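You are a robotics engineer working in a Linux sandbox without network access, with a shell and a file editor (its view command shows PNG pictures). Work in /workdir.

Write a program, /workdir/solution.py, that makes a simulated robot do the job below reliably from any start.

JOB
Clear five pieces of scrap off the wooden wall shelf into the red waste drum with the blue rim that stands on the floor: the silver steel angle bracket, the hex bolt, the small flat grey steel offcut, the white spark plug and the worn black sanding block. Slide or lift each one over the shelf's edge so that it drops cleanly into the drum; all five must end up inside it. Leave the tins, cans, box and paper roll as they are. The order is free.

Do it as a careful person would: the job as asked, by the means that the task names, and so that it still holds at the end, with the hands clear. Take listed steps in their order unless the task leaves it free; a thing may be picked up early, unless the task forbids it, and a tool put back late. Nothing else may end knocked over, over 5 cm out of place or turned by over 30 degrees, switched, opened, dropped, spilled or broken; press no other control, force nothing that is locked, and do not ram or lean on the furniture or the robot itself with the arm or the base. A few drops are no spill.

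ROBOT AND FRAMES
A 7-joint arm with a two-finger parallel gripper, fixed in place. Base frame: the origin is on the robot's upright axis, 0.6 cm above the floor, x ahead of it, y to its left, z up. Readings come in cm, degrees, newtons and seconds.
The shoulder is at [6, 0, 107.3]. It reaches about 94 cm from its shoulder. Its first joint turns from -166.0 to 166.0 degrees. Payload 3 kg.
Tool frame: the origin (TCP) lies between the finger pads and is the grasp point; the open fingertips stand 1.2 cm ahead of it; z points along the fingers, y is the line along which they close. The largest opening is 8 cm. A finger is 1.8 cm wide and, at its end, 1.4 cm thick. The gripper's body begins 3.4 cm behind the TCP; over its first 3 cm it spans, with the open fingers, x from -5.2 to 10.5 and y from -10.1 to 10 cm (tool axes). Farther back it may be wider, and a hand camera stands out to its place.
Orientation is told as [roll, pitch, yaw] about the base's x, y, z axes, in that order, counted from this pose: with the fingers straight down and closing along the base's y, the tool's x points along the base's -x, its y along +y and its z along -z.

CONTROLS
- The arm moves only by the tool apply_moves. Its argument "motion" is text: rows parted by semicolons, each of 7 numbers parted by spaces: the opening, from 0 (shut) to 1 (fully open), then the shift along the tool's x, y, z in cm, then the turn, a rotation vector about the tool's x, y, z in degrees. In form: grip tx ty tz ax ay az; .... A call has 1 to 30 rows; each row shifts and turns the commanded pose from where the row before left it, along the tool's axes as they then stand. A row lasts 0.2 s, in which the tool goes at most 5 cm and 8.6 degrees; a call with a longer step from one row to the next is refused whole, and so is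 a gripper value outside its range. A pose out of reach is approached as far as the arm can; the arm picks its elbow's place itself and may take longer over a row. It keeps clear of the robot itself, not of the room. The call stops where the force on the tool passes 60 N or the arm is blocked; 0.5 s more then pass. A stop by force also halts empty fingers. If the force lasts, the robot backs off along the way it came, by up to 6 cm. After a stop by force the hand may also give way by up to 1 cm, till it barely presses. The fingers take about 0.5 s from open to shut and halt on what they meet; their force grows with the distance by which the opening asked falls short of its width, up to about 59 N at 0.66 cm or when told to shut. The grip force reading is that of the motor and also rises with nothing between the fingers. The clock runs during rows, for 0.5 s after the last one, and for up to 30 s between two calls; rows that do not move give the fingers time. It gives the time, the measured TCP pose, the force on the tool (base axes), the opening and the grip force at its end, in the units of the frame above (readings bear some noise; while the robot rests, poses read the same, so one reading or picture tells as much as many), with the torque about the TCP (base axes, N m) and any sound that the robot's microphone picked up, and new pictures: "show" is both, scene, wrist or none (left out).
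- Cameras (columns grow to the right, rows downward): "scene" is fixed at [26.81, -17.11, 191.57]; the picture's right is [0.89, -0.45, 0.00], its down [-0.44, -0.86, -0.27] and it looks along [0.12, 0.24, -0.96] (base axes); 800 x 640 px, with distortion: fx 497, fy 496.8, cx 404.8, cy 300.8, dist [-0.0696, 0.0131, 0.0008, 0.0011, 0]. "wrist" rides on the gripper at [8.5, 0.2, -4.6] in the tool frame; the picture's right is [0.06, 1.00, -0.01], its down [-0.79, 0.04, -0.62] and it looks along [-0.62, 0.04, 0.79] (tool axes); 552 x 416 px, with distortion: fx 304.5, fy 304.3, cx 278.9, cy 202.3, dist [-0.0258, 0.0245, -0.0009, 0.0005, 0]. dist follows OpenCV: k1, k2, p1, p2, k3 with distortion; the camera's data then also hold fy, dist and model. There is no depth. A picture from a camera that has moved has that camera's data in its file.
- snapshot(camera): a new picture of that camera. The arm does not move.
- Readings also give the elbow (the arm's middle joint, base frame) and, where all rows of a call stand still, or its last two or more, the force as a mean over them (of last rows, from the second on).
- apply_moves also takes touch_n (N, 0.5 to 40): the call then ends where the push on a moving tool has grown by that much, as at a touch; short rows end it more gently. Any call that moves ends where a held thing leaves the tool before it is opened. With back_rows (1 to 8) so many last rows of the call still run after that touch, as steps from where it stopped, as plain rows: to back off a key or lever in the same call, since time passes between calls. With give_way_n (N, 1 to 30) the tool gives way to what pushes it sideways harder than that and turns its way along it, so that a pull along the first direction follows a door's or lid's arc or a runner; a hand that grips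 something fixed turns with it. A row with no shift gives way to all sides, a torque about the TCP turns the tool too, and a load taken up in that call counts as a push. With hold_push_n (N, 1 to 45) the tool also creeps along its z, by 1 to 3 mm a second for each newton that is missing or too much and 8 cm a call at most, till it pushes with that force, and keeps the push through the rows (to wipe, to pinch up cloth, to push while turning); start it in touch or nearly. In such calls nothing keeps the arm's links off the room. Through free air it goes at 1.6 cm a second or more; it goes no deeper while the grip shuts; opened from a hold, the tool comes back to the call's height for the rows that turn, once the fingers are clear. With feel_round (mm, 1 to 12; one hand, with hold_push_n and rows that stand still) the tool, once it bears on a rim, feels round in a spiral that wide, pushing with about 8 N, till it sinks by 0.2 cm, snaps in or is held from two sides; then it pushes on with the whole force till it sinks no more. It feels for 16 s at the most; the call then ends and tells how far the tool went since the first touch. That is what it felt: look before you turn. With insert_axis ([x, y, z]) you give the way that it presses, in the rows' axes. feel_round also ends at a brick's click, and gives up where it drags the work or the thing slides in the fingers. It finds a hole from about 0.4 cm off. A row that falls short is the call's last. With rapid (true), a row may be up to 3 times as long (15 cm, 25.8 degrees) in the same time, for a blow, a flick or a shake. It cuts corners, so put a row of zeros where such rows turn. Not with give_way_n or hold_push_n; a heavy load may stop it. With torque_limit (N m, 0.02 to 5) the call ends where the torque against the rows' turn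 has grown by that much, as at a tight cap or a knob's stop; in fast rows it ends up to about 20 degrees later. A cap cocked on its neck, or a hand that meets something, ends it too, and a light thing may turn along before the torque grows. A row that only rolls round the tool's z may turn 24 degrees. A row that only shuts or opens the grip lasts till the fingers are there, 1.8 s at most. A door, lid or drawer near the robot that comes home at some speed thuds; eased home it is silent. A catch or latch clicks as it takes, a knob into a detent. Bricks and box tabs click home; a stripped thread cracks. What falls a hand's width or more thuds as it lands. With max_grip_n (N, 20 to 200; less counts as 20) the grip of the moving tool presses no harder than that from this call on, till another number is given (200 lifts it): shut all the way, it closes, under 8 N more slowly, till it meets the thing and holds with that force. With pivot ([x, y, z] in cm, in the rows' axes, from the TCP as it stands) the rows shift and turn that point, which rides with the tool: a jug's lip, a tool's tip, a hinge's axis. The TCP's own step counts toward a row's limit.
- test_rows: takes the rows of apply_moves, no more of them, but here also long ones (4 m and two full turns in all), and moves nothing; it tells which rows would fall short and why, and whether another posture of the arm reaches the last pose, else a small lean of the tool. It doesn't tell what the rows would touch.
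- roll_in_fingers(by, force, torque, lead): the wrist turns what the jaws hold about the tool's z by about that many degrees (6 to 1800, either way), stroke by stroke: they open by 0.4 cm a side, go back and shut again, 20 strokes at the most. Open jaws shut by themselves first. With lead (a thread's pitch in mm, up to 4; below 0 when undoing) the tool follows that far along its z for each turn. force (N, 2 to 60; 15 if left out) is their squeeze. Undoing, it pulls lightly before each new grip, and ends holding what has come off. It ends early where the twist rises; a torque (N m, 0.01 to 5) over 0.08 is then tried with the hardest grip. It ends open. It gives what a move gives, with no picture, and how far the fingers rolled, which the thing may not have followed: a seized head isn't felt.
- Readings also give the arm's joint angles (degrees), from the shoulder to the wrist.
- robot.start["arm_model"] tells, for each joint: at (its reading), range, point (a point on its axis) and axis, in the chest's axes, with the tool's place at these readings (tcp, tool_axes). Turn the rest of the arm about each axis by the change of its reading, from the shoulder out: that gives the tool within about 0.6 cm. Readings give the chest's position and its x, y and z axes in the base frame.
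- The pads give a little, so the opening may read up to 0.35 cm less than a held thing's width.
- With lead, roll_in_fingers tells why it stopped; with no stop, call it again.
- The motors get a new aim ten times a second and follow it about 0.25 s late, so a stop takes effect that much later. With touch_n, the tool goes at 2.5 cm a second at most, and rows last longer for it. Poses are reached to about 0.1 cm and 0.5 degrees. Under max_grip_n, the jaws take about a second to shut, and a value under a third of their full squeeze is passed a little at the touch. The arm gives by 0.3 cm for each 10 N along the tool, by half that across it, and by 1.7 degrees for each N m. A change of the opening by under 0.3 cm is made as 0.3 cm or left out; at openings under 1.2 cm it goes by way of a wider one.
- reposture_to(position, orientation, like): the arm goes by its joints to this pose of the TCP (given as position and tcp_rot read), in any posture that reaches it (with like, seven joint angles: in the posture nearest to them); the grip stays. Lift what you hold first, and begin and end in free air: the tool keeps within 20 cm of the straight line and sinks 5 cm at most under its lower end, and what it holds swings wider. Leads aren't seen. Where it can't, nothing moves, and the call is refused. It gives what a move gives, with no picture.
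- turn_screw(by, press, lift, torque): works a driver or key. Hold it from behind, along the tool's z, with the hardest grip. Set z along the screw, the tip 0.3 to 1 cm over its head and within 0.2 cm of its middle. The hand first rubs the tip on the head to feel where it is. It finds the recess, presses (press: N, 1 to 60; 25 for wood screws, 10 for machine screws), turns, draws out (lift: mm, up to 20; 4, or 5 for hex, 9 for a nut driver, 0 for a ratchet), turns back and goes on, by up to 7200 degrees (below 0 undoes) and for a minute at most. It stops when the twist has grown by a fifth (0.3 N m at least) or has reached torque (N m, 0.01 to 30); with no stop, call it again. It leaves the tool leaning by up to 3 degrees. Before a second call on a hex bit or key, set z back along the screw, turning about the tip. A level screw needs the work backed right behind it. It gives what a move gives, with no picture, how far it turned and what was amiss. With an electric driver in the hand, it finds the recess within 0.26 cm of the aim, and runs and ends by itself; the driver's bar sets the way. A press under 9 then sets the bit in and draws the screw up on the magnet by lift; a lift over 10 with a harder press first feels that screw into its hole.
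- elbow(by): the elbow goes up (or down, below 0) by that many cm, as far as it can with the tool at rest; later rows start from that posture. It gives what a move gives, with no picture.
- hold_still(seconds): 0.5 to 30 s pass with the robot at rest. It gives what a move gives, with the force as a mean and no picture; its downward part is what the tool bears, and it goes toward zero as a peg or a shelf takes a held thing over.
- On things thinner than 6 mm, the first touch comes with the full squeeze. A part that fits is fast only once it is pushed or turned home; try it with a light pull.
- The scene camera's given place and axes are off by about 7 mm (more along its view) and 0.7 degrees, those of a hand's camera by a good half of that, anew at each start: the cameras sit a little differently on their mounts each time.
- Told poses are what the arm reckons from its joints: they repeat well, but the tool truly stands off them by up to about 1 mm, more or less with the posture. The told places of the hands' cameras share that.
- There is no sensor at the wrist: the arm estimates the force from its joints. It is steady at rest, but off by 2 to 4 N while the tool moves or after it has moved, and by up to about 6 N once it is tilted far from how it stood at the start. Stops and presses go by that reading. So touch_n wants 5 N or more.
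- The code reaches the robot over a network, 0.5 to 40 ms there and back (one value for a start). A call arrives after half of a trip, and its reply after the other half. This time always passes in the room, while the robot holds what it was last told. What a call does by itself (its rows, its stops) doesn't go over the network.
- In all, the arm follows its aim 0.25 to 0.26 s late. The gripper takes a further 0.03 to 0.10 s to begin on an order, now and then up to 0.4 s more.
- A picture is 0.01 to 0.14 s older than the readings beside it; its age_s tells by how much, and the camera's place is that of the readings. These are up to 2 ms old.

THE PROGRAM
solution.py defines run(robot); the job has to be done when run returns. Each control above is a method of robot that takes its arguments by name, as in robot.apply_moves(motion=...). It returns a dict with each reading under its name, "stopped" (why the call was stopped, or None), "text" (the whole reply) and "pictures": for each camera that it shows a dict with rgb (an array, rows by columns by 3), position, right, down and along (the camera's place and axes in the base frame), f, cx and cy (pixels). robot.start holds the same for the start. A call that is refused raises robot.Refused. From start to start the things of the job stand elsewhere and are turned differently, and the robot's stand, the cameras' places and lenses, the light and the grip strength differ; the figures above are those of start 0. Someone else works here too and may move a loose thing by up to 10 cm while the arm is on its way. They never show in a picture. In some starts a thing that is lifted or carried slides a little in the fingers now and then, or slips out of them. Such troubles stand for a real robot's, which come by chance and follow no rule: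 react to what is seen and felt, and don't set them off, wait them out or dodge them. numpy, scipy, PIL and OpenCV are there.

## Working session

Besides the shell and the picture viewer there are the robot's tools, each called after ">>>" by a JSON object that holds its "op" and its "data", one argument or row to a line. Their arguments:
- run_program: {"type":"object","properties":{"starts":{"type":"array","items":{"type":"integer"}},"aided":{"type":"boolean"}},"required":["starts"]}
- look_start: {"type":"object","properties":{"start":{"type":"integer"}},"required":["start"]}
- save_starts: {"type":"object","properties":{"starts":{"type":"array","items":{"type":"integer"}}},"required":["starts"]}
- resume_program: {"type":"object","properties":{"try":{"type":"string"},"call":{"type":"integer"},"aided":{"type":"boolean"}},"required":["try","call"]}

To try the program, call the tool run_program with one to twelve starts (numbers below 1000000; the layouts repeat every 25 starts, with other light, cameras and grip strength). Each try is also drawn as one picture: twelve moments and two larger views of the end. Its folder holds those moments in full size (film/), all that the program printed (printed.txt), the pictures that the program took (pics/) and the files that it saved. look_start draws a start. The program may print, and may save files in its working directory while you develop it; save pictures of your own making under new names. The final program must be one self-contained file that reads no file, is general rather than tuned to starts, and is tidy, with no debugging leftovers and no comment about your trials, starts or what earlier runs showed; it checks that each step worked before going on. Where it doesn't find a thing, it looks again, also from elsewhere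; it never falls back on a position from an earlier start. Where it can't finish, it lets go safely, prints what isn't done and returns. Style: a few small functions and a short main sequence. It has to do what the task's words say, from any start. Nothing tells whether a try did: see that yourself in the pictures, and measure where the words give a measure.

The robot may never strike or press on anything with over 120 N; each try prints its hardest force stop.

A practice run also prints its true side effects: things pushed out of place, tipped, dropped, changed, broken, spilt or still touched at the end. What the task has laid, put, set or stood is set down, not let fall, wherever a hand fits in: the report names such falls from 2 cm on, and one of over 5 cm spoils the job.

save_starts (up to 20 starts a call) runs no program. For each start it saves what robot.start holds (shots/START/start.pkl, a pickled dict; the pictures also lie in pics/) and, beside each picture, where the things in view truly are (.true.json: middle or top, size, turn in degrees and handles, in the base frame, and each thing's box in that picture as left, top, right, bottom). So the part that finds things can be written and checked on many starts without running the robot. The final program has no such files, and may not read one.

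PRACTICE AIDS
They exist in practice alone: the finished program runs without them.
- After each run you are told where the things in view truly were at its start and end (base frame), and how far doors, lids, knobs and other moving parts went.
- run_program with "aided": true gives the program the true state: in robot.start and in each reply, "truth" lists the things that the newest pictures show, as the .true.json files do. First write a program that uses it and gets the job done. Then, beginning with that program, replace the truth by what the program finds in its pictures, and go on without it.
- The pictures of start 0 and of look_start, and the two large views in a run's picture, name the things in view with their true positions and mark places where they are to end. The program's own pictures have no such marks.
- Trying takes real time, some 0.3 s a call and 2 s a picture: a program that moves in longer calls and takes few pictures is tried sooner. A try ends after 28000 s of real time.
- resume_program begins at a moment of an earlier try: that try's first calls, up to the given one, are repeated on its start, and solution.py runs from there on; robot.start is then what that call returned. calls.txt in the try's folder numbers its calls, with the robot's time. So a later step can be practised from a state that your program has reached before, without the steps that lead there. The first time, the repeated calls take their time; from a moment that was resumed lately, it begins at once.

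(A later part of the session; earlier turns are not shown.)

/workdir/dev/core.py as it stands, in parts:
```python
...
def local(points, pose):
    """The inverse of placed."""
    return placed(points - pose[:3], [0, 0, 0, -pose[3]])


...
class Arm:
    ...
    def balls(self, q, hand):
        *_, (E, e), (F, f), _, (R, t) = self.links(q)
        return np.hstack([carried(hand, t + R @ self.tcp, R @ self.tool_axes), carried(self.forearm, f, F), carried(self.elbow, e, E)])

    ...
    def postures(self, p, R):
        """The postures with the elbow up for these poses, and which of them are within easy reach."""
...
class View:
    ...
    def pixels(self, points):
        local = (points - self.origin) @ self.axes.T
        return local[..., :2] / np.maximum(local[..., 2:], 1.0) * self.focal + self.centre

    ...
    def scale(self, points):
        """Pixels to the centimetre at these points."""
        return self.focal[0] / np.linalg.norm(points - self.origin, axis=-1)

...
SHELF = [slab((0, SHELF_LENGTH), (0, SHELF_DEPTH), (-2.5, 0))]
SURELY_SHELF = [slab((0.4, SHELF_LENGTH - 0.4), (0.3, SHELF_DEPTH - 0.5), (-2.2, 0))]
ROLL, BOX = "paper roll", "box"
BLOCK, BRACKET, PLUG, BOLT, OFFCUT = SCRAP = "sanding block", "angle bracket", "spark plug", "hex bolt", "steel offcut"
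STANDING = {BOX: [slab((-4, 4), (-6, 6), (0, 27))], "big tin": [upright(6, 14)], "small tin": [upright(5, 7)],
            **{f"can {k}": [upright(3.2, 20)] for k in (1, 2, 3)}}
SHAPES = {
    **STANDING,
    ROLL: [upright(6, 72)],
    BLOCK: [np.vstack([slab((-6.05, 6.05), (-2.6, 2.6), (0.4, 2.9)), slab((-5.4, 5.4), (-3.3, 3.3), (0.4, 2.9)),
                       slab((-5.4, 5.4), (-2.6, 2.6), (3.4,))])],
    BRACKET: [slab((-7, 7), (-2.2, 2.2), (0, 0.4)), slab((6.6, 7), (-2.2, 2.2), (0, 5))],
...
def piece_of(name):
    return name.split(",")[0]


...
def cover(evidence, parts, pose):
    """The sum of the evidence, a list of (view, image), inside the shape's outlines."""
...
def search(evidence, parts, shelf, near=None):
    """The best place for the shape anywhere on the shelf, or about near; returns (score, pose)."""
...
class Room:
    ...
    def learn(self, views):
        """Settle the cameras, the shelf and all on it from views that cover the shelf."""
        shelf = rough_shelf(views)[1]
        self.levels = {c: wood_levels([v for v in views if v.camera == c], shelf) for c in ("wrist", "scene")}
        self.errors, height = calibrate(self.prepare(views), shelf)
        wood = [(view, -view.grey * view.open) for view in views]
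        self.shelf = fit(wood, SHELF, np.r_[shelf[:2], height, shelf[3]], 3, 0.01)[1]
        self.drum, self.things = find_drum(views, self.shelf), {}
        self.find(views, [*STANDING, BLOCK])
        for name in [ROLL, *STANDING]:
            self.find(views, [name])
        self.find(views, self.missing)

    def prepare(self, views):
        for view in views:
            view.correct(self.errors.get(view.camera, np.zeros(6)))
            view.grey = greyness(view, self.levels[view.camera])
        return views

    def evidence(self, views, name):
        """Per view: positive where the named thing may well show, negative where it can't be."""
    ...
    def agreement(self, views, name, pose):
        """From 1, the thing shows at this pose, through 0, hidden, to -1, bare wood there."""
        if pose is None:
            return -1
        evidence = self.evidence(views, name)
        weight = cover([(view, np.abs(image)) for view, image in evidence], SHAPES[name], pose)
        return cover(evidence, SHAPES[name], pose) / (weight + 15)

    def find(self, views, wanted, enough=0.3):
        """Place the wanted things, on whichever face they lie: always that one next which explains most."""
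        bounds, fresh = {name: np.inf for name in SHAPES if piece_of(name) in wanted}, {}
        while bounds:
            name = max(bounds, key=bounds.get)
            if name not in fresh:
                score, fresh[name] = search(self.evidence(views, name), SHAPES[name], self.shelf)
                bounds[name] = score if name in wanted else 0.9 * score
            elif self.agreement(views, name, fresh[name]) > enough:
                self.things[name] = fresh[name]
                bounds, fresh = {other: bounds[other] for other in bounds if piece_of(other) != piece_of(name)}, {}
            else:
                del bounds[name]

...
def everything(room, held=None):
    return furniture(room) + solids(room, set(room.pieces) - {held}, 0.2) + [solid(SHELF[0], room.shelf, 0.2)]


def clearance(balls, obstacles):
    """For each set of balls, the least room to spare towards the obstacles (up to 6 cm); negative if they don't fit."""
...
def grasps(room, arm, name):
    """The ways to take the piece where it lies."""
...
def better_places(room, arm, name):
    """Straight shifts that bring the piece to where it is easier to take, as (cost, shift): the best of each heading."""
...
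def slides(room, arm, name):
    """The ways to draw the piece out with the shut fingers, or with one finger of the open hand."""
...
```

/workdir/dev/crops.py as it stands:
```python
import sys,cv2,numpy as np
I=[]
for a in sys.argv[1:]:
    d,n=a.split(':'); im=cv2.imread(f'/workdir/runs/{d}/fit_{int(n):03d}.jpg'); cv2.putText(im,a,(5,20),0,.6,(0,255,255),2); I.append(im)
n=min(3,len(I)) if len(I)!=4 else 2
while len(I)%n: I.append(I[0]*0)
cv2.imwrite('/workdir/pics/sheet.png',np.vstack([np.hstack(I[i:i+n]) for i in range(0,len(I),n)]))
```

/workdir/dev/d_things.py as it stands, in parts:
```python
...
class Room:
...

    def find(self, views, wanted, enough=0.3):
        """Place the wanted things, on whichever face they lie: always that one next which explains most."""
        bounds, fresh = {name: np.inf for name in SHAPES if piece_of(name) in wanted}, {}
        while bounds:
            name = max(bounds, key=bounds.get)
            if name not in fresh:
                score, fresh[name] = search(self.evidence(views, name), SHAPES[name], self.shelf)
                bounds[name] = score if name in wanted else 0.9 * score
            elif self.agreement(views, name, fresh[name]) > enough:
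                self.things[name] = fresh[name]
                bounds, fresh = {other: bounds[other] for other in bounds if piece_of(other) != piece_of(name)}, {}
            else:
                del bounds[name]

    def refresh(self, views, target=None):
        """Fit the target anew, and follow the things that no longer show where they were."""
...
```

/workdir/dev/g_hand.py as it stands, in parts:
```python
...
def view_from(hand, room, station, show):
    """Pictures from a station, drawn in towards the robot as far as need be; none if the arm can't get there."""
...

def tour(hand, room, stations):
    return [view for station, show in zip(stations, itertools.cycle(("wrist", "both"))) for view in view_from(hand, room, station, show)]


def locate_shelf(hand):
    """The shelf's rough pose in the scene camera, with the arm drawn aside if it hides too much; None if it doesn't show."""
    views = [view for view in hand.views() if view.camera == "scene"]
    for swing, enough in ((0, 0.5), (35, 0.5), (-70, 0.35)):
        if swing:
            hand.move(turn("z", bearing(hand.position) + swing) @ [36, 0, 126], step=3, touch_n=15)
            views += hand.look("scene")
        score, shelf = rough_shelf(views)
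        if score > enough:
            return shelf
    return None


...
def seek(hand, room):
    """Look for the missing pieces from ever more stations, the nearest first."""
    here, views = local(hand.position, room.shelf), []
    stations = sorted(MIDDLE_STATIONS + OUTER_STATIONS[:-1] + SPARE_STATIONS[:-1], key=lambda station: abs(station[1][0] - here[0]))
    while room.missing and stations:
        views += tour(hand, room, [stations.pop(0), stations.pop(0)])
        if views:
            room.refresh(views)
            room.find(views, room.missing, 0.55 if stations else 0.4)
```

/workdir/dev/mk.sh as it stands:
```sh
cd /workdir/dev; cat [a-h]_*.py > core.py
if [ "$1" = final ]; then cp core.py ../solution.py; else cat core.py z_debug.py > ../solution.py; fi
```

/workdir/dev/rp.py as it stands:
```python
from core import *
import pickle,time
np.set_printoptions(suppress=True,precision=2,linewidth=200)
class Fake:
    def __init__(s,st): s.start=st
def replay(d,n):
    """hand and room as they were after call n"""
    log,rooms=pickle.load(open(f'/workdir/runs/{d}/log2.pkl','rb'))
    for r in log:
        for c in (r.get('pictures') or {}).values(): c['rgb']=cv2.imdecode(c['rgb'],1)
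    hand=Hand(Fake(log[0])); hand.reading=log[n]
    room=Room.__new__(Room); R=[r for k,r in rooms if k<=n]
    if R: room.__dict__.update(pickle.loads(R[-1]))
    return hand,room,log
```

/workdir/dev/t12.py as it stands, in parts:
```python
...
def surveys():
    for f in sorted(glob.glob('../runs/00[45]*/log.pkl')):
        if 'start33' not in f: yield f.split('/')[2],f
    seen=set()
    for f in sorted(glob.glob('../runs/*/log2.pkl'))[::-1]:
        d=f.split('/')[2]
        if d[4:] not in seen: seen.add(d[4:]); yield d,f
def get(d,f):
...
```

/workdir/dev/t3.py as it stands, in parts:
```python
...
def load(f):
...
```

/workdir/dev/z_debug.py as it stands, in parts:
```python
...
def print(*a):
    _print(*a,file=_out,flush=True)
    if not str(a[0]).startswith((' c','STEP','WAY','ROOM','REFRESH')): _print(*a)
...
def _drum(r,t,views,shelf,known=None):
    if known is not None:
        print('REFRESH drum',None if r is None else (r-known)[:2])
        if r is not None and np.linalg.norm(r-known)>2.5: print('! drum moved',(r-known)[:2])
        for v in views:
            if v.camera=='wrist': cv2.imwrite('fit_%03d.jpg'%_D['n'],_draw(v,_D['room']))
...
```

```bash
cd /workdir/dev; cat > ed.py <<'E'
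def sub(f,a,b):
    s=open(f).read(); assert s.count(a)==1,(f,a,s.count(a)); open(f,'w').write(s.replace(a,b))
def tail(f,a,b):
    s=open(f).read(); assert s.count(a)==1,(f,a); open(f,'w').write(s[:s.index(a)]+b)
def between(f,a,z,b):
    s=open(f).read(); assert s.count(a)==1,(f,a); i=s.index(a); j=s.index(z,i+1); open(f,'w').write(s[:i]+b+s[j:])
E
python - <<'E'
from ed import *
sub('d_things.py','''        self.find(views, [*STANDING, BLOCK])
        for name in [ROLL, *STANDING]:
            self.find(views, [name])
        self.find(views, self.missing)
''','''        self.find(views, [*STANDING, BLOCK, BRACKET])
        for name in [ROLL, *STANDING]:
            self.find(views, [name])
        for name in self.pieces:
            del self.things[name]
        self.find(views, SCRAP)
''')
sub('d_things.py','0.9 * score','0.85 * score')
sub('d_things.py','SHELF_DEPTH - 0.5)','SHELF_DEPTH - 0.9)')
E
sh mk.sh; cat > t14.py <<'E'
# false positives / true positives for seek with pairs of stations
from t12 import *
import core
for d,f in surveys():
    if len(sys.argv)>1 and not any(d.endswith('start'+a) for a in sys.argv[1:]): continue
    hand,views,T=get(d,f)
    _,room,_=pickle.load(open(f'rooms/{d[9:]}.pkl','rb')); room.prepare(views)
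    W=[v for v in views if v.camera=='wrist']; o=[]
    for vs in (W,views):
        best=(-1,''); true=[]
        for name in SHAPES:
            if piece_of(name) in SCRAP and 'left' not in name and 'upside' not in name:
                if name in SCRAP: true.append(round(cover(room.evidence(vs,name),SHAPES[name],room.things[name])))
                real=piece_of(name); pose=room.things.pop(real); 
                core.SHAPES=dict(SHAPES,x=SHAPES[real]); room.things['x']=pose
                sc,p=search(room.evidence(vs,name),SHAPES[name],room.shelf); a=room.agreement(vs,name,p)
                if a>.3: best=max(best,(round(sc),name,round(a,2),None if p is None else local(p[:3],room.shelf)[:2].round().tolist()),key=first)
                room.things[real]=room.things.pop('x')
        o+=[best,min(true)]
    print(d,o,flush=True)
E
(timeout 570 python t12.py 1 3 4 5 6 7 8 9 10 > /tmp/a.txt 2>&1 &  timeout 570 python t12.py 2 11 12 13 14 15 17 25 37 > /tmp/b.txt 2>&1; wait); cat /tmp/a.txt /tmp/b.txt | sed 's/drum.*n=/n=/';  (timeout 370 python t14.py 1 3 4 5 6 7 8 9 10 > /tmp/a.txt 2>&1 &  timeout 370 python t14.py 2 11 12 13 14 15 17 25 37 > /tmp/b.txt 2>&1; wait); cat /tmp/a.txt /tmp/b.txt
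```

```text
004_start3 t22  n=12 | agree 
004_start6 t22  n=12 | agree bolt 0.64
005_start1 t26 tin 0.6 3 1.7 n=12 | agree 
005_start10 t24  n=12 | agree 
005_start4 t22 roll 0.6 n=12 | agree 
005_start7 t21 3 1.4 n=12 | agree fcut 0.58
023_start8 t26  n=12 | agree 
023_start5 t23 tin 0.5 3 1.2 tin 0.6 2 0.6 n=12 | agree 
023_start3 t25  n=12 | agree 
011_start9 t25  n=12 | agree 
005_start11 t23 3 1.1 n=12 | agree 
005_start13 t21 bolt 21.5 plug 23.2 3 0.8 roll 0.5 n=12 | agree an 3 0.37 plug 0.36
005_start14 t21  n=12 | agree 
005_start15 t23 brac 0.7/-0 tin 0.6 roll 0.6 n=12 | agree 
005_start17 t25 brac 0.7/0 n=12 | agree cket 0.64
005_start25 t22 3 0.6 n=12 | agree 
005_start37 t26 2 1.2 tin 0.5 3 0.7 roll 0.6 n=12 | agree 
023_start12 t26 roll 0.5 3 0.5 n=12 | agree 
011_start2 t27  n=12 | agree 
004_start3 [(-1, ''), 188, (54, 'angle bracket, on its right', 0.47, [51.0, 38.0]), 436]
004_start6 [(-1, ''), 410, (-1, ''), 559]
005_start1 [(-1, ''), 498, (-1, ''), 615]
005_start10 [(12, 'angle bracket, on its end', 0.34, [58.0, 10.0]), 350, (9, 'hex bolt', 0.34, [24.0, 12.0]), 552]
005_start4 [(-1, ''), 384, (-1, ''), 678]
005_start7 [(-1, ''), 91, (59, 'angle bracket, on its end', 0.59, [75.0, 28.0]), 214]
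023_start8 [(16, 'sanding block', 0.48, [24.0, 20.0]), 431, (-1, ''), 634]
023_start5 [(15, 'angle bracket', 0.44, [21.0, 15.0]), 613, (8, 'hex bolt', 0.31, [25.0, 9.0]), 821]
023_start3 [(-1, ''), 244, (80, 'steel offcut', 0.49, [49.0, 34.0]), 628]
011_start9 [(14, 'angle bracket, on its end', 0.48, [70.0, 8.0]), 418, (14, 'angle bracket, on its end', 0.48, [70.0, 8.0]), 792]
005_start11 [(24, 'spark plug', 0.35, [49.0, 28.0]), 428, (24, 'spark plug', 0.35, [49.0, 28.0]), 479]
005_start13 [(244, 'spark plug', 0.72, [77.0, 4.0]), 79, (116, 'hex bolt', 0.43, [77.0, 6.0]), 398]
005_start14 [(-1, ''), 180, (-1, ''), 461]
005_start15 [(-1, ''), 498, (23, 'steel offcut', 0.55, [85.0, 31.0]), 872]
005_start17 [(8, 'angle bracket', 0.3, [22.0, 13.0]), 277, (7, 'hex bolt', 0.3, [26.0, 9.0]), 536]
005_start25 [(-1, ''), 418, (-1, ''), 583]
005_start37 [(-1, ''), 365, (-1, ''), 421]
023_start12 [(-1, ''), 537, (-1, ''), 804]
011_start2 [(-1, ''), 281, (9, 'hex bolt', 0.36, [25.0, 11.0]), 687]
```

```bash
cd /workdir/dev; cat > t15.py <<'E'
from t12 import *
import core
for d,f in surveys():
    if not any(d.endswith('start'+a) for a in sys.argv[1:]): continue
    hand,views,T=get(d,f)
    _,room,_=pickle.load(open(f'rooms/{d[9:]}.pkl','rb')); room.prepare(views)
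    print({n:local(p[:3],room.shelf)[:2].round(1).tolist() for n,p in room.things.items()})
    print({n:local(np.array(t['centre']),room.shelf)[:2].round(1).tolist() for n,t in T.items() if n[-4:] in 'bolt plug fcut'})
    for n in room.pieces:
        if piece_of(n) not in (BLOCK,BRACKET): del room.things[n]
    for name in SHAPES:
        if piece_of(name) in (PLUG,BOLT,OFFCUT):
            ev=room.evidence(views,name); sc,p=search(ev,SHAPES[name],room.shelf); print(name,round(sc),local(p[:3],room.shelf),room.agreement(views,name,p),[round(cover([e],SHAPES[name],p)) for e in ev])
    P=np.array(T['spark plug']['centre']); I=[]
    for v in views:
        x,y=v.pixels(P); s=v.scale(P)*9
        M=np.array([[s/100,0,x-s],[0,s/100,y-s]])
        I.append(np.vstack([cv2.warpAffine(im,M,(200,200),flags=cv2.INTER_LINEAR|cv2.WARP_INVERSE_MAP) for im in (v.rgb[:,:,::-1].copy(),cv2.cvtColor((v.grey*v.open*127+128).astype(np.uint8),cv2.COLOR_GRAY2BGR))]))
    cv2.imwrite('../pics/sheet.png',np.hstack(I))
E
python t15.py 13
```

```text
{'box': [85.2, 17.8], 'big tin': [67.8, 15.0], 'can 1': [99.0, 19.6], 'small tin': [20.6, 18.1], 'can 2': [52.3, 21.7], 'can 3': [78.2, 29.9], 'paper roll': [121.4, 26.4], 'sanding block': [40.4, 8.5], 'angle bracket': [122.9, 10.8], 'hex bolt': [77.2, 3.4], 'spark plug': [100.3, 6.7], 'steel offcut': [107.9, 22.3]}
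{'hex bolt': [98.5, 6.2], 'steel offcut': [108.0, 22.4], 'spark plug': [77.3, 3.9]}
spark plug 1293 [77.19  3.84  0.  ] 0.880921706702055 [77, 17, 0, 139, 342, 476, 77, 164, 0]
hex bolt 949 [77.22  3.4   0.  ] 0.899661940104236 [60, 14, 0, 104, 221, 380, 60, 111, 0]
steel offcut 739 [76.78  4.03  0.  ] 0.6013028724509338 [61, -3, 0, 15, 190, 315, 62, 99, 0]
hex bolt, on its head 350 [77.16  4.57  0.  ] 0.42391046604050936 [28, -1, 0, 22, 81, 182, 29, 9, 0]
```

View /workdir/pics/sheet.png

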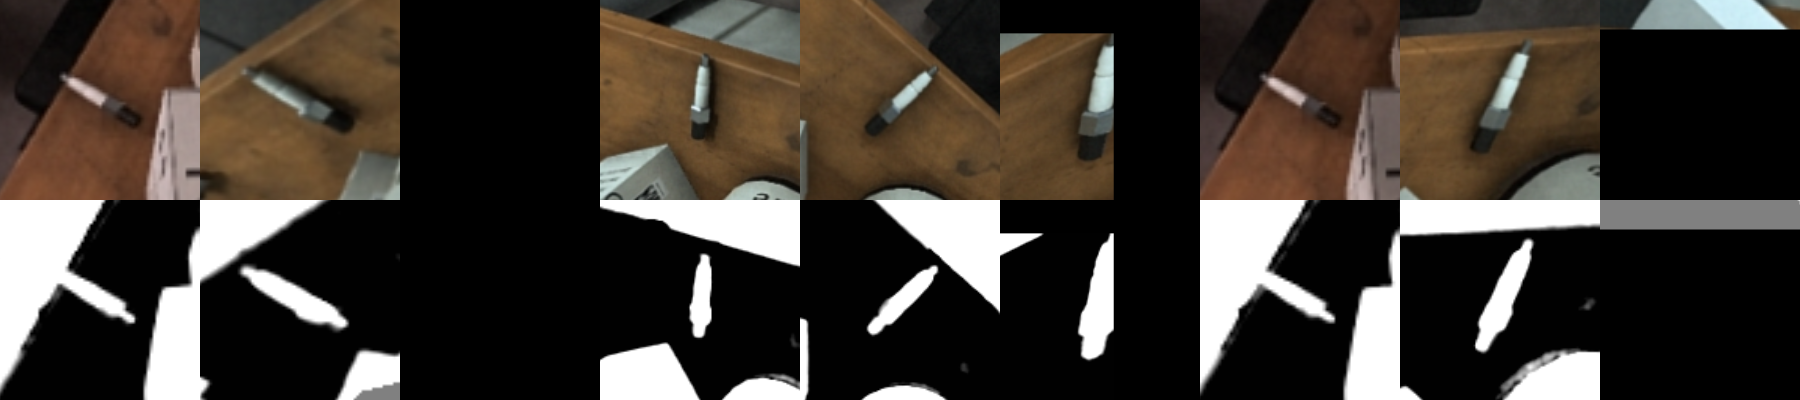

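```bash
cd /workdir/dev; python - <<'E'
from ed import *
sub('d_things.py','def find(self, views, wanted, enough=0.3):','def find(self, views, wanted, enough=100):')
sub('d_things.py','elif self.agreement(views, name, fresh[name]) > enough:','elif bounds[name] > enough and self.agreement(views, name, fresh[name]) > 0.3:')
sub('d_things.py','{other: bounds[other] for','{other: 2 * bounds[other] for')
between('g_hand.py','def tour(','def locate_shelf','''def tour(hand, room, stations, shows=("wrist", "both")):
    return [view for station, show in zip(stations, itertools.cycle(shows)) for view in view_from(hand, room, station, show)]


''')
sub('g_hand.py','''        views += tour(hand, room, [stations.pop(0), stations.pop(0)])
        if views:
            room.refresh(views)
            room.find(views, room.missing, 0.55 if stations else 0.4)
''','''        views += tour(hand, room, [stations.pop(0), stations.pop(0)], ["wrist"])
        if views:
            room.refresh(views)
            room.find(views, room.missing, 50)
''')
E
sh mk.sh; timeout 570 python t12.py 13 | sed 's/drum.*n=/n=/'
```

```text
005_start13 t32 3 0.8 roll 0.5 n=12 | agree an 3 0.37
```

>>> {"op": "run_program", "data": {
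  "starts": [12,9,0,1,6,10,13,14],
  "aided": true
}}

```text
start 12: the program ran to its end; ended at 334 s after 139 calls; force stops 0; side effects: none; picture: runs/024_start12/film.png
truly, at the start (base frame, cm): steel bracket middle [77.7, 0.8, 93.9], turned -169.0 degrees; waste drum middle [40.5, -18.0, 30.8], turned -33.0 degrees; hex bolt middle [58.0, 17.9, 92.3], turned -38.0 degrees; steel offcut middle [34.9, 34.5, 91.6], turned 168.0 degrees; spark plug middle [41.6, 29.3, 92.2], turned -45.0 degrees; sanding block middle [21.9, 53.0, 93.1], turned -58.0 degrees; abrasive discs box middle [60.7, 32.2, 104.9], turned -78.0 degrees; masking paper roll middle [90.2, 12.4, 127.4], turned -28.0 degrees; primer can middle [73.4, 31.1, 101.4], turned -22.0 degrees; cavity wax can middle [53.5, 43.4, 101.4], turned 3.0 degrees
truly, at the end (base frame, cm): waste drum middle [40.5, -18.0, 30.8], turned -33.0 degrees; abrasive discs box middle [60.7, 32.2, 104.9], turned -78.0 degrees; seam sealer tin middle [40.5, 43.2, 98.4], turned -73.0 degrees; cavity wax can middle [53.5, 43.4, 101.4], turned 3.0 degrees; combination spanner middle [45.1, 62.8, 127.4], turned 46.0 degrees; masking tape roll middle [66.0, 40.6, 151.5], turned -45.0 degrees; masking tape roll middle [54.2, 52.3, 151.8], turned -45.0 degrees; zinc spray can middle [31.6, 57.5, 101.4], turned 18.0 degrees
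! c35 stopped in row 4: the held thing left the tool; the commanded pose is now the measured one
! failed c37 discard take angle bracket
! seek ended c42 {'sanding block': (46.5, 6.9), 'spark plug': (77.1, 3.7), 'steel offcut': (68.6, 2.9), 'hex bolt': (96.7, 7.2), 'angle bracket': (122.8, 9.1)} missing []
REFUSED reposture_to it found no way there; nothing moved

start 9: the program ran to its end; ended at 423 s after 181 calls; force stops 0; side effects: none; picture: runs/024_start9/film.png
truly, at the start (base frame, cm): steel bracket middle [74.6, 23.0, 94.3], turned 10.0 degrees; waste drum middle [50.9, -9.9, 27.8], turned 104.0 degrees; hex bolt middle [62.5, 25.2, 92.6], turned -31.0 degrees; steel offcut middle [59.1, 35.8, 91.9], turned -161.0 degrees; spark plug middle [46.0, 36.7, 92.6], turned -47.0 degrees; sanding block middle [31.4, 71.8, 93.5], turned 55.0 degrees
truly, at the end (base frame, cm): steel bracket middle [52.0, -8.5, 3.1], turned -27.0 degrees; waste drum middle [50.9, -9.9, 27.8], turned 104.0 degrees; spark plug middle [53.6, -15.1, 1.3], turned 37.0 degrees; sanding block middle [44.8, -0.1, 2.6], turned -62.0 degrees; seam sealer tin middle [42.2, 48.9, 98.8], turned -3.0 degrees; cavity wax can middle [57.1, 49.2, 101.8], turned -18.0 degrees; abrasive discs box middle [67.3, 44.8, 105.3], turned -36.0 degrees; primer can middle [72.2, 33.7, 101.8], turned -61.0 degrees; combination spanner middle [51.2, 70.0, 127.8], turned 43.0 degrees; masking tape roll middle [71.0, 46.8, 151.8], turned -47.0 degrees; masking tape roll middle [59.7, 59.0, 152.1], turned -47.0 degrees
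! failed c146 slide drag sanding block
! failed c159 slide drag sanding block

start 0: the program ran to its end; ended at 370 s after 159 calls; force stops 0; side effects: none; picture: runs/024_start0/film.png
truly, at the start (base frame, cm): steel bracket middle [83.0, 1.1, 93.9], turned -20.0 degrees; waste drum middle [45.8, -32.0, 28.7], turned 24.0 degrees; hex bolt middle [68.5, 13.7, 92.3], turned -35.0 degrees; steel offcut middle [62.4, 16.9, 91.5], turned 36.0 degrees; spark plug middle [56.4, 31.3, 92.2], turned -38.0 degrees; sanding block middle [25.9, 50.4, 93.1], turned -89.0 degrees
truly, at the end (base frame, cm): steel bracket middle [43.3, -25.2, 2.7], turned -65.0 degrees; waste drum middle [45.8, -32.0, 28.7], turned 24.0 degrees; hex bolt middle [37.6, -37.2, 1.1], turned 64.0 degrees; steel offcut middle [38.0, -31.5, 0.4], turned 164.0 degrees; spark plug middle [28.9, -34.7, 1.0], turned -162.0 degrees; sanding block middle [48.0, -20.5, 2.2], turned -154.0 degrees; seam sealer tin middle [46.4, 35.3, 98.4], turned -84.0 degrees; abrasive discs box middle [73.8, 34.3, 104.9], turned -46.0 degrees; cavity wax can middle [64.3, 43.3, 101.4], turned -46.0 degrees; combination spanner middle [51.2, 58.3, 127.4], turned 52.0 degrees; primer can middle [81.5, 26.7, 101.4], turned 7.0 degrees
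! failed c125 slide drag spark plug

start 1: the program ran to its end; ended at 328 s after 133 calls; force stops 0; side effects: none; picture: runs/024_start1/film.png
truly, at the start (base frame, cm): steel bracket middle [78.9, 32.3, 94.6], turned 8.0 degrees; waste drum middle [46.4, 1.3, 30.6], turned -80.0 degrees; hex bolt middle [64.0, 31.3, 92.9], turned -41.0 degrees; steel offcut middle [67.9, 21.4, 92.2], turned 114.0 degrees; spark plug middle [46.1, 42.0, 92.9], turned -42.0 degrees; sanding block middle [28.8, 62.8, 93.8], turned 20.0 degrees; seam sealer tin middle [47.0, 54.0, 99.1], turned -53.0 degrees
truly, at the end (base frame, cm): steel bracket middle [40.8, -4.5, 3.4], turned -38.0 degrees; waste drum middle [46.4, 1.3, 30.6], turned -80.0 degrees; hex bolt middle [48.5, 6.6, 1.8], turned -84.0 degrees; steel offcut middle [35.1, -6.4, 1.1], turned 169.0 degrees; spark plug middle [46.5, 7.9, 1.7], turned 135.0 degrees; sanding block middle [43.4, 11.0, 2.6], turned 54.0 degrees; seam sealer tin middle [47.0, 54.0, 99.1], turned -53.0 degrees; abrasive discs box middle [65.0, 48.2, 105.6], turned -42.0 degrees; cavity wax can middle [62.0, 59.1, 102.1], turned 7.0 degrees; combination spanner middle [48.0, 75.7, 128.1], turned 49.0 degrees; masking tape roll middle [70.0, 54.5, 152.1], turned -42.0 degrees; primer can middle [73.6, 42.8, 102.1], turned -41.0 degrees; combination spanner middle [43.9, 79.4, 128.6], turned -130.0 degrees

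start 6: the program ran to its end; ended at 337 s after 149 calls; force stops 0; side effects: none; picture: runs/024_start6/film.png
truly, at the start (base frame, cm): steel bracket middle [70.3, 20.7, 94.5], turned 41.0 degrees; waste drum middle [47.2, -1.0, 27.4], turned -180.0 degrees; hex bolt middle [55.7, 21.0, 92.8], turned -49.0 degrees; steel offcut middle [54.8, 14.8, 92.1], turned -32.0 degrees; spark plug middle [40.1, 32.6, 92.8], turned -45.0 degrees; sanding block middle [24.2, 71.0, 93.7], turned 55.0 degrees; seam sealer tin middle [42.2, 49.7, 99.0], turned -5.0 degrees; zinc spray can middle [30.2, 61.4, 102.0], turned -14.0 degrees; abrasive discs box middle [59.5, 38.0, 105.5], turned -59.0 degrees; cavity wax can middle [57.1, 50.8, 102.0], turned -26.0 degrees; combination spanner middle [43.5, 66.2, 128.0], turned 46.0 degrees; combination spanner middle [39.6, 70.0, 128.4], turned -133.0 degrees; combination spanner middle [35.6, 73.8, 128.9], turned -136.0 degrees; combination spanner middle [31.7, 77.7, 129.4], turned 137.0 degrees; primer can middle [71.8, 34.1, 102.0], turned -35.0 degrees; combination spanner middle [27.8, 81.5, 129.9], turned -44.0 degrees
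truly, at the end (base frame, cm): steel bracket middle [42.2, 10.8, 1.0], turned 21.0 degrees; waste drum middle [47.2, -1.0, 27.4], turned -180.0 degrees; spark plug middle [40.5, -7.7, 1.5], turned -169.0 degrees; sanding block middle [43.5, 5.0, 4.4], turned -62.0 degrees; abrasive discs box middle [59.5, 38.0, 105.5], turned -59.0 degrees; seam sealer tin middle [42.2, 49.7, 99.0], turned -5.0 degrees; combination spanner middle [43.5, 66.2, 128.0], turned 46.0 degrees; masking tape roll middle [64.5, 44.0, 152.0], turned -44.0 degrees; masking tape roll middle [52.6, 55.6, 152.3], turned -44.0 degrees; cavity wax can middle [57.1, 50.8, 102.0], turned -26.0 degrees

start 10: the program ran to its end; ended at 309 s after 139 calls; force stops 0; side effects: none; picture: runs/024_start10/film.png
truly, at the start (base frame, cm): steel bracket middle [84.7, 28.5, 94.4], turned -136.0 degrees; waste drum middle [69.0, 4.9, 28.4], turned -1.0 degrees; hex bolt middle [64.3, 24.8, 92.8], turned -24.0 degrees; steel offcut middle [68.1, 17.2, 92.1], turned -76.0 degrees; spark plug middle [52.3, 43.7, 92.7], turned -42.0 degrees; sanding block middle [23.2, 64.7, 93.6], turned -150.0 degrees; abrasive discs box middle [64.7, 44.3, 105.4], turned 3.0 degrees
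truly, at the end (base frame, cm): waste drum middle [69.0, 4.9, 28.4], turned -1.0 degrees; spark plug middle [74.9, -8.6, 1.5], turned 111.0 degrees; sanding block middle [71.0, 4.9, 3.7], turned 100.0 degrees; abrasive discs box middle [64.7, 44.3, 105.4], turned 3.0 degrees; cavity wax can middle [56.6, 55.5, 101.9], turned 3.0 degrees; seam sealer tin middle [41.5, 56.4, 98.9], turned -62.0 degrees; masking tape roll middle [70.7, 49.6, 152.0], turned -42.0 degrees; combination spanner middle [48.9, 71.0, 127.9], turned 48.0 degrees; masking tape roll middle [58.4, 60.8, 152.3], turned -42.0 degrees; primer can middle [76.9, 33.0, 101.9], turned 11.0 degrees

start 13: the program ran to its end; ended at 248 s after 102 calls; force stops 0; side effects: none; picture: runs/024_start13/film.png
truly, at the start (base frame, cm): steel bracket middle [90.9, 0.7, 95.2], turned 84.0 degrees; waste drum middle [40.9, -18.8, 31.1], turned -68.0 degrees; hex bolt middle [71.1, 15.8, 93.6], turned -38.0 degrees; steel offcut middle [89.5, 19.4, 92.9], turned -110.0 degrees; spark plug middle [55.3, 30.1, 93.5], turned -48.0 degrees; sanding block middle [34.2, 60.7, 94.4], turned -147.0 degrees; seam sealer tin middle [57.3, 44.5, 99.7], turned -63.0 degrees; abrasive discs box middle [71.1, 33.4, 106.2], turned -107.0 degrees; zinc spray can middle [51.9, 60.6, 102.7], turned -71.0 degrees; combination spanner middle [61.0, 63.4, 128.7], turned 42.0 degrees; cavity wax can middle [74.9, 46.0, 102.7], turned -13.0 degrees; combination spanner middle [57.3, 67.5, 129.2], turned -137.0 degrees
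truly, at the end (base frame, cm): waste drum middle [40.9, -18.8, 31.1], turned -68.0 degrees; steel offcut middle [89.5, 19.4, 92.9], turned -110.0 degrees; sanding block middle [41.8, -22.5, 3.3], turned 126.0 degrees; abrasive discs box middle [71.1, 33.4, 106.2], turned -107.0 degrees; seam sealer tin middle [57.3, 44.5, 99.7], turned -63.0 degrees; primer can middle [81.4, 24.3, 102.7], turned 8.0 degrees; combination spanner middle [61.0, 63.4, 128.7], turned 42.0 degrees; masking tape roll middle [80.4, 39.8, 152.8], turned -48.0 degrees; masking tape roll middle [69.3, 52.3, 153.1], turned -48.0 degrees; cavity wax can middle [74.9, 46.0, 102.7], turned -13.0 degrees
Not done: not known to be in the drum: steel offcut

start 14: the program ran to its end; ended at 359 s after 149 calls; force stops 0; side effects: none; picture: runs/024_start14/film.png
truly, at the start (base frame, cm): steel bracket middle [82.5, 0.6, 94.3], turned 78.0 degrees; waste drum middle [50.8, -19.7, 28.6], turned -54.0 degrees; hex bolt middle [65.0, 23.6, 92.7], turned -62.0 degrees; steel offcut middle [79.8, 24.7, 92.0], turned -58.0 degrees; spark plug middle [48.6, 35.2, 92.6], turned -49.0 degrees; sanding block middle [31.1, 66.0, 93.5], turned 74.0 degrees; primer can middle [75.6, 30.7, 101.8], turned -61.0 degrees; abrasive discs box middle [71.1, 41.8, 105.3], turned -38.0 degrees; cavity wax can middle [60.3, 45.8, 101.8], turned -18.0 degrees; seam sealer tin middle [48.5, 47.1, 98.8], turned -8.0 degrees; masking paper roll middle [93.2, 12.8, 127.8], turned -6.0 degrees
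truly, at the end (base frame, cm): steel bracket middle [55.8, -15.9, 3.1], turned -25.0 degrees; waste drum middle [50.8, -19.7, 28.6], turned -54.0 degrees; steel offcut middle [53.3, -18.1, 4.6], turned 120.0 degrees; spark plug middle [42.2, -27.5, 1.4], turned 78.0 degrees; sanding block middle [51.4, -17.4, 2.7], turned -28.0 degrees; seam sealer tin middle [48.5, 47.1, 98.8], turned -8.0 degrees; cavity wax can middle [60.3, 45.8, 101.8], turned -18.0 degrees; abrasive discs box middle [71.1, 41.8, 105.3], turned -38.0 degrees; combination spanner middle [54.0, 68.5, 127.8], turned 43.0 degrees; primer can middle [75.6, 30.7, 101.8], turned -61.0 degrees; masking tape roll middle [73.7, 45.2, 151.9], turned -48.0 degrees; masking tape roll middle [62.5, 57.5, 152.2], turned -48.0 degrees; combination spanner middle [50.3, 72.6, 128.3], turned -136.0 degrees
```

```bash
cd /workdir; grep -B3 -A5 REFUSED runs/024_start12/debug.txt | cut -c1-200; echo; grep -h "drum" runs/024_start*/debug.txt | grep REFRESH | tr '\n' ' ' | sed 's/REFRESH drum//g'; echo; grep -E "^STEP none" runs/024_start13/debug.txt; awk '/ c13[6-9] | c1[4-6][0-9] /,/^xx/' runs/024_start9/debug.txt | head -56 | cut -c1-190
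```

```text
 c109 t254.5 rows1 reposture_to [66.52 10.88 22.19] F [-0.4, 0.2, -1.6] gap 6.2 40.8  
 c110 t256.3 rows1 reposture_to [100.19 -14.66  32.52] F [-1.3, 0.6, -1.5] gap 6.2 40.6  
 c111 t258.5 rows1 reposture_to [108.28 -33.67  31.13] F [-2.3, 0.3, -1.4] gap 6.2 40.8  
REFUSED reposture_to it found no way there; nothing moved
WAY t0.4 [(108, -34, 31), (115, -31, -12)] spare 6.0 hazard 0 of 44 cm
 c112 t263.3 rows1 reposture_to [115.33 -31.08 -11.7 ] F [-1.1, 1.0, 0.3] gap 6.2 40.4  
 c113 t264.2 rows2 {'show': 'both'} [115.31 -31.07 -11.68] F [-1.0, 1.2, 0.2] gap 6.2 40.2  
REFRESH drum None
 c114 t277.1 rows30 {'touch_n': 12} [109.34 -29.55 -41.72] F [-2.5, 0.2, -1.0] gap 6.2 40.3  

 [0.63 0.04]  [0.35 0.02]  None  None  [ 0.77 -0.01]  [-0.35  0.18]  None  [0.23 1.02]  [-0.33  0.07]  [ 0.11 -0.11]  None  None  None  None  [-0.14  1.81]  [-0.01  0.49]  [ 0.05 -0.51]  [-0.46  1.02]  None  [-0.1   0.18]  None  [0.2  0.37]  [ 0.1  -0.32]  [ 0.21 -0.49]  [-0.23  0.03]  None  [-0.01  0.56]  [0.01 0.42]  [-0.18  0.41]  [-0.08  0.57]  [0.16 0.26]  [0.01 0.4 ]  [-0.43 -0.03]  None  [-0.6  -0.64]  [0.03 0.44]  [-0.21  0.39]  [-0.08  0.35]  [ 0.17 -0.18] 
STEP none t1.2
 c136 t314.7 rows2 {'show': 'both'} [38.07 13.74  8.26] F [-0.5, 1.5, -1.5] gap 8.01 0.0  
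REFRESH t0.1 ['sanding block d=[  3.13   0.89 -78.28] agree 0.87 err [-0.54  0.43]']
STEP t1.8 drag sanding block cost 4.8 at [ 0.9 -1.7  4.8] z [-0.14 -0.08] cam -161 gap 0.0 spare 1.6 SHIFT [ 3.42 -9.4 ]
 c137 t318.2 rows5 {'touch_n': 10} [38.79 12.83 10.29] F [0.3, 1.7, -1.6] gap 0.0 16.7  
 c138 t320.9 rows11 {'touch_n': 10} [38.8  15.19  5.72] F [-0.6, 1.2, -0.5] gap 0.0 17.2  
 c139 t322.0 rows2 {'touch_n': 10} [39.5  15.36  5.29] F [-0.3, 1.2, -0.8] gap 0.0 17.3  
 c140 t324.6 rows12 {'touch_n': 6} [39.46 15.44  4.85] F [-0.8, 0.4, 0.3] gap 0.0 17.7 stopped in row 11: TOUCH 
 c141 t325.3 rows1  [39.46 15.44  4.8 ] F [-1.5, -2.4, 5.0] gap 0.0 17.0  
 c142 t329.8 rows20 {'touch_n': 20} [42.82  6.04  4.61] F [0.2, 1.1, -0.7] gap 0.0 16.7  
 c143 t330.9 rows3  [42.83  6.04  4.59] F [0.2, 1.0, -0.7] gap 0.0 16.8  
 c144 t331.8 rows2  [42.83  6.03  5.78] F [-0.3, 1.2, -1.3] gap 0.0 17.1  
 c145 t333.4 rows5  [43.3   6.3  10.29] F [-0.9, 1.6, -1.4] gap 0.0 17.7  
 c146 t334.3 rows2 {'show': 'both'} [43.29  6.3  10.24] F [-0.9, 1.7, -1.4] gap 0.0 17.7  
REFRESH t0.1 ['sanding block d=[   0.58   -0.28 -190.29] agree 0.98 err [0.04 0.14]']
! failed c146 slide drag sanding block
STEP t1.7 drag sanding block cost 5.0 at [-9.4 -2.9  4.6] z [0.01 0.  ] cam -155 gap 8.0 spare 3.3 SHIFT [ 3.42 -9.4 ]
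WAY t0.1 [(43, 6, 10), (45, 8, 10)] spare 4.1 
 c147 t337.3 rows1 reposture_to [45.26  8.2  10.07] F [0.2, 1.5, -2.0] gap 0.0 17.6  
 c148 t338.8 rows3  [45.24  8.2  10.07] F [0.3, 1.5, -2.4] gap 8.01 0.0  
 c149 t339.8 rows2 {'show': 'both'} [45.25  8.19 10.07] F [0.3, 1.6, -2.4] gap 8.01 0.0  
REFRESH t0.1 ['sanding block d=[ 0.03  0.01 -0.3 ] agree 0.98 err [0.07 0.15]']
STEP t1.8 drag sanding block cost 5.2 at [-9.1 -1.6  5.2] z [ 0.14 -0.02] cam -145 gap 8.0 spare 3.0 SHIFT [ 3.42 -9.4 ]
 c150 t342.8 rows3 {'touch_n': 10} [44.21  8.6  10.75] F [-1.2, 0.1, -1.6] gap 8.01 0.1  
 c151 t345.4 rows10 {'touch_n': 10} [44.64  8.51  6.15] F [-1.3, 0.9, 0.3] gap 8.01 0.1  
 c152 t346.3 rows2 {'touch_n': 10} [44.88  8.65  5.67] F [-1.3, 0.4, 0.0] gap 8.01 0.1  
 c153 t348.6 rows11 {'touch_n': 6} [44.73  8.66  5.21] F [-0.4, 0.7, 0.8] gap 7.99 0.0 stopped in row 9: TOUCH 
 c154 t349.3 rows1  [44.78  8.62  5.12] F [0.3, 1.8, 3.7] gap 8.01 0.1  
 c155 t353.8 rows20 {'touch_n': 20} [48.28 -0.61  4.91] F [0.4, 1.3, -0.6] gap 8.01 0.0  
 c156 t354.9 rows3  [48.28 -0.6   4.9 ] F [0.3, 1.5, -0.6] gap 8.01 0.0  
 c157 t355.8 rows2  [48.19 -0.71  6.2 ] F [0.5, 0.1, -0.8] gap 8.01 0.1  
 c158 t357.3 rows5  [47.52 -0.68 10.72] F [0.8, 0.8, -0.9] gap 8.01 0.1  
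 c159 t358.2 rows2 {'show': 'both'} [47.51 -0.67 10.68] F [0.8, 0.7, -1.0] gap 8.01 0.1  
REFRESH t0.1 ['sanding block d=[-0.14  0.15  3.27] agree 0.88 err [-0.08  0.3 ]']
! failed c159 slide drag sanding block
STEP t1.8 take sanding block cost 6.1 at [-4.6 -0.   2.1] z [-0.29  0.7 ] cam 113 gap 8.0 spare 0.9 
WAY t0.2 [(48, -1, 11), (42, 1, 14), (44, 7, 8)] spare 3.7 
 c160 t363.6 rows1 reposture_to [42.31  1.44 13.59] F [-0.5, 1.3, -2.9] gap 8.01 0.1  
 c161 t367.7 rows1 reposture_to [43.74  7.01  7.57] F [0.8, 2.9, -1.6] gap 8.01 0.1  
 c162 t368.8 rows3  [43.74  7.01  7.58] F [0.5, 2.9, -1.6] gap 8.01 0.1  
 c163 t369.7 rows2 {'show': 'both'} [43.74  7.01  7.57] F [0.4, 2.8, -1.6] gap 8.01 0.0  
REFRESH t0.1 ['sanding block d=[ 0.14 -0.29 -3.07] agree 0.99 err [0.06 0.01]']
STEP t1.8 take sanding block cost 6.0 at [-4.6 -0.   2.1] z [-0.25  0.71] cam 110 gap 8.0 spare 1.0 
WAY t2.5 [(44, 7, 5), (39, 8, 21), (84, 10, 33), (123, -25, 23), (123, -20, 3), (121, -25, -18)] spare 2.8 hazard 54 of 181 cm
 c164 t375.7 rows2 {'touch_n': 10} [44.53  6.66  7.56] F [0.9, 3.4, -1.3] gap 8.01 0.1  
 c165 t377.2 rows5 {'touch_n': 10} [44.43  6.71  5.39] F [0.0, 3.4, -1.1] gap 8.01 0.1  
 c166 t380.7 rows15 {'touch_n': 10} [42.35 12.59  1.96] F [1.2, 2.9, -1.0] gap 8.01 0.0  
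 c167 t382.0 rows3  [42.35 12.58  1.97] F [0.4, 1.8, -0.7] gap 6.67 21.7  
 c168 t384.1 rows8  [44.47  6.64  5.34] F [1.4, 3.2, -2.1] gap 6.64 21.3  
 c169 t385.2 rows1 reposture_to [38.83  8.38 21.13] F [1.0, 2.4, -3.1] gap 6.64 21.2  
 c170 t387.1 rows1 reposture_to [83.73 10.   33.08] F [0.2, 2.0, -2.4] gap 6.64 21.2  
 c171 t389.7 rows1 reposture_to [122.58 -25.1   22.98] F [0.7, 2.1, -4.4] gap 6.53 19.3  
 c172 t393.5 rows1 reposture_to [123.04 -19.45   3.04] F [0.9, 1.3, -3.9] gap 6.53 19.2  
 c173 t394.9 rows1 reposture_to [120.78 -24.79 -18.39] F [0.5, 0.4, -1.8] gap 6.53 18.8  
 c174 t395.8 rows2 {'show': 'both'} [120.71 -24.81 -18.45] F [0.3, 0.6, -2.1] gap 6.53 18.6  
REFRESH drum [ 0.17 -0.18]
 c175 t410.6 rows30 {'touch_n': 12} [109.2  -25.4  -51.65] F [-0.1, 2.1, -3.5] gap 6.42 20.8  
```

```bash
cd /workdir; ls runs/024_start13/pics | head -30 | grep png | tr '\n' ' '; awk '/ c115 /,/ c150 /' runs/024_start0/debug.txt | grep -v reposture | cut -c1-190
```

```text
000_scene.png 000_wrist.png 001_scene.png 001_wrist.png 004_wrist.png 008_scene.png 008_wrist.png 012_wrist.png 017_scene.png 017_wrist.png 022_wrist.png 027_scene.png 027_wrist.png 030_wrist.png 035_scene.png  c115 t276.5 rows2 {'show': 'both'} [80.25  5.76  8.6 ] F [0.0, 0.3, -0.6] gap 0.0 45.2  
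REFRESH t0.1 ['spark plug d=[-0.23 -0.16  0.35] agree 0.81 err [-0.24  0.25]', 'sanding block gone']
STEP t2.0 drag spark plug cost 5.5 at [ 2.  -0.1  3.2] z [-0.4   0.16] cam -34 gap 0.0 spare 1.0 SHIFT [ 8.66 -5.  ]
 c116 t279.7 rows3 {'touch_n': 10} [79.82  6.48  8.69] F [0.0, 0.2, 0.4] gap 0.0 45.3  
 c117 t282.6 rows12 {'touch_n': 10} [77.72  9.9   4.19] F [0.1, 0.6, -1.8] gap 0.0 45.2  
 c118 t283.7 rows3 {'touch_n': 10} [77.01 10.36  3.7 ] F [0.1, -0.7, -1.3] gap 0.0 45.1  
 c119 t286.3 rows12 {'touch_n': 6} [77.   10.44  3.16] F [-0.3, -1.0, -0.3] gap 0.0 45.3 stopped in row 10: TOUCH 
 c120 t287.0 rows1  [77.11 10.43  3.15] F [-0.8, -1.7, 5.1] gap 0.0 45.9  
 c121 t291.7 rows21 {'touch_n': 20} [85.61  5.46  2.84] F [1.2, 0.4, 1.0] gap 0.0 45.5  
 c122 t292.8 rows3  [85.6   5.46  2.84] F [1.3, 0.4, 1.1] gap 0.0 45.3  
 c123 t293.7 rows2  [86.51  4.88  4.18] F [-0.4, 0.4, -0.6] gap 0.0 45.8  
 c124 t295.2 rows5  [87.46  4.48  8.68] F [0.7, 0.2, -0.3] gap 0.0 45.2  
 c125 t296.1 rows2 {'show': 'both'} [87.46  4.51  8.68] F [0.9, 0.5, 0.0] gap 0.0 45.4  
REFRESH t0.1 ['spark plug d=[  0.04  -1.08 160.58] agree 0.51 err [-0.8   0.07]']
! failed c125 slide drag spark plug
STEP t2.0 drag spark plug cost 4.7 at [-4.6 -3.2  2.9] z [-0.23 -0.15] cam 23 gap 8.0 spare 2.2 SHIFT [ 8.66 -5.  ]
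WAY t0.2 [(87, 5, 9), (80, 4, 8)] spare 3.3 
 c127 t301.5 rows3  [80.31  4.45  8.39] F [-0.1, 0.1, 0.0] gap 7.94 0.1  
 c128 t302.4 rows2 {'show': 'both'} [80.31  4.45  8.39] F [-0.1, 0.1, 0.0] gap 7.94 0.3  
REFRESH t0.2 ['spark plug d=[   0.61   -0.12 -169.91] agree 0.87 err [-0.19 -0.05]']
STEP t2.0 drag spark plug cost 4.8 at [5.3 2.1 3.6] z [-0.1  -0.17] cam 20 gap 8.0 spare 2.3 SHIFT [ 8.66 -5.  ]
 c129 t305.8 rows3 {'touch_n': 10} [80.26  4.94  9.11] F [-1.1, -0.3, -0.1] gap 7.94 0.0  
 c130 t308.3 rows10 {'touch_n': 10} [79.83  6.42  4.58] F [-1.0, 0.3, 1.5] gap 7.94 0.1  
 c131 t309.0 rows1 {'touch_n': 10} [79.86  6.48  4.07] F [0.0, 0.2, 1.1] gap 7.94 0.1  
 c132 t311.7 rows11 {'touch_n': 6} [79.98  6.44  3.53] F [0.5, -0.3, 0.6] gap 7.94 0.1 stopped in row 11: TOUCH 
 c133 t312.4 rows1  [80.01  6.49  3.52] F [-0.8, -1.1, 6.0] gap 7.94 0.1  
 c134 t317.1 rows21 {'touch_n': 20} [88.52  1.58  3.51] F [-0.1, 2.1, 5.1] gap 7.98 1.4  
 c135 t318.2 rows3  [88.52  1.55  3.51] F [-0.4, 1.8, 4.7] gap 7.98 0.6  
 c136 t319.1 rows2  [88.53  1.47  4.34] F [-0.7, -0.4, -0.1] gap 7.94 0.0  
 c137 t320.6 rows5  [89.02  2.25  9.06] F [0.4, 0.8, -0.3] gap 7.94 0.0  
 c138 t321.5 rows2 {'show': 'both'} [89.02  2.26  9.04] F [0.3, 1.0, -0.4] gap 7.94 0.1  
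REFRESH t0.2 ['spark plug d=[ 3.45 -9.05  0.85] agree 0.86 err [-0.23 -0.1 ]']
STEP t0.1 take spark plug cost 0.2 at [1.  0.  1.2] z [0. 0.] cam -93 gap 3.6 spare 3.5 
WAY t0.2 [(89, 2, 9), (88, 3, 9), (86, 6, 7)] spare 3.5 
 c141 t327.5 rows3  [86.38  5.85  6.71] F [-0.5, 0.3, 0.4] gap 3.64 0.1  
 c142 t328.4 rows2 {'show': 'both'} [86.38  5.85  6.71] F [-0.5, 0.2, 0.5] gap 3.64 0.1  
REFRESH t0.3 ['can 3 d=[-1.46  3.55  0.  ] agree 0.73', 'spark plug d=[0.05 0.27 0.08] agree 0.70 err [-0.19  0.17]', 'big tin d=[-0.46  3.13  0.  ] agree 0.94']
STEP t0.1 take spark plug cost 0.0 at [ 1.1 -0.   1.2] z [0. 0.] cam -93 gap 3.6 spare 6.0 
WAY t0.9 [(86, 6, 4), (91, 4, 6), (109, -35, -2), (113, -46, -17)] spare 1.9 hazard 35 of 71 cm
 c143 t331.0 rows1 {'touch_n': 10} [86.25  6.11  6.71] F [-1.1, 1.3, 0.3] gap 3.64 0.0  
 c144 t332.8 rows6 {'touch_n': 10} [86.13  6.04  3.73] F [-0.9, 0.4, 0.4] gap 3.64 0.1  
 c145 t334.3 rows5 {'touch_n': 10} [86.24  6.15  1.65] F [0.3, -0.1, 0.5] gap 3.64 0.0  
 c146 t336.9 rows11 {'touch_n': 6} [86.26  6.1   1.19] F [-1.0, 0.7, 0.1] gap 3.64 0.3 stopped in row 10: TOUCH 
 c147 t338.2 rows3  [86.25  6.1   1.19] F [-0.8, 1.0, -0.7] gap 1.71 58.9  
 c148 t339.3 rows3  [86.22  6.04  3.77] F [-1.6, 0.6, -1.5] gap 1.71 59.2  
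```

```bash
cd /workdir; python - <<'E'
import cv2,numpy as np
d='runs/024_start13/pics/'
a=[cv2.imread(d+n) for n in ('022_wrist.png','027_wrist.png')]
s=cv2.imread(d+'017_scene.png'); s=cv2.resize(s,(520,416))
cv2.imwrite('pics/sheet.png',np.hstack(a+[s]))
E
cd dev; python - <<'E'
from rp import *
hand,room,log=replay('024_start13',100)
print({n:np.r_[local(p[:3],room.shelf)[:2],(p[3]-room.shelf[3])%360].round(1).tolist() for n,p in room.things.items()}, local(np.array([6,0,107.]),room.shelf))
g=grasps(room,hand.arm,OFFCUT); print(len(g), sorted(round(a.cost,1) for a in g))
bp=better_places(room,hand.arm,OFFCUT); print([(round(c,1),local(s,[0,0,0,room.shelf[3]])[:2].round().tolist()) for c,s in bp])
sl=slides(room,hand.arm,OFFCUT); print(len(sl), np.sort([a.cost for a in sl])[:10])
q,there=hand.arm.postures(np.array([a.p for a in sl]),np.array([a.R for a in sl])); print(there.sum(), q[:,3].max())
c=clearance(hand.arm.balls(q,np.zeros((0,4))),everything(room)); print(np.sort(c[there])[-10:], np.sort(c)[-10:])
E
```

```text
{'box': [85.1, 17.7, 301.7], 'big tin': [67.6, 14.9, 48.4], 'can 1': [98.9, 19.4, 48.4], 'small tin': [20.3, 17.9, 48.4], 'can 2': [52.0, 21.6, 48.4], 'can 3': [77.9, 29.8, 48.4], 'paper roll': [121.0, 26.2, 48.4], 'angle bracket': [122.9, 10.9, 131.9], 'steel offcut': [107.7, 22.3, 299.2]} [ 67.   -52.96  14.31]
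0 []
[(np.float64(1.4), [-0.0, -15.0]), (np.float64(1.5), [5.0, -14.0]), (np.float64(1.8), [-0.0, -10.0]), (np.float64(1.9), [-5.0, -14.0]), (np.float64(3.0), [3.0, -9.0]), (np.float64(3.8), [-3.0, -9.0]), (np.float64(4.4), [-0.0, -6.0]), (np.float64(4.7), [-2.0, -6.0]), (np.float64(7.9), [-2.0, -2.0]), (np.float64(8.6), [-1.0, -3.0]), (np.float64(9.8), [2.0, -6.0]), (np.float64(10.1), [2.0, -2.0]), (np.float64(10.4), [1.0, -3.0]), (np.float64(10.8), [3.0, -2.0])]
0 []Traceback (most recent call last):
  File "<stdin>", line 7, in <module>
  File "/workdir/dev/core.py", line 139, in postures
    seed[:, 0] = bearing(p - self.points[0])
                         ~~^~~~~~~~~~~~~~~~
ValueError: operands could not be broadcast together with shapes (0,) (3,) 
```

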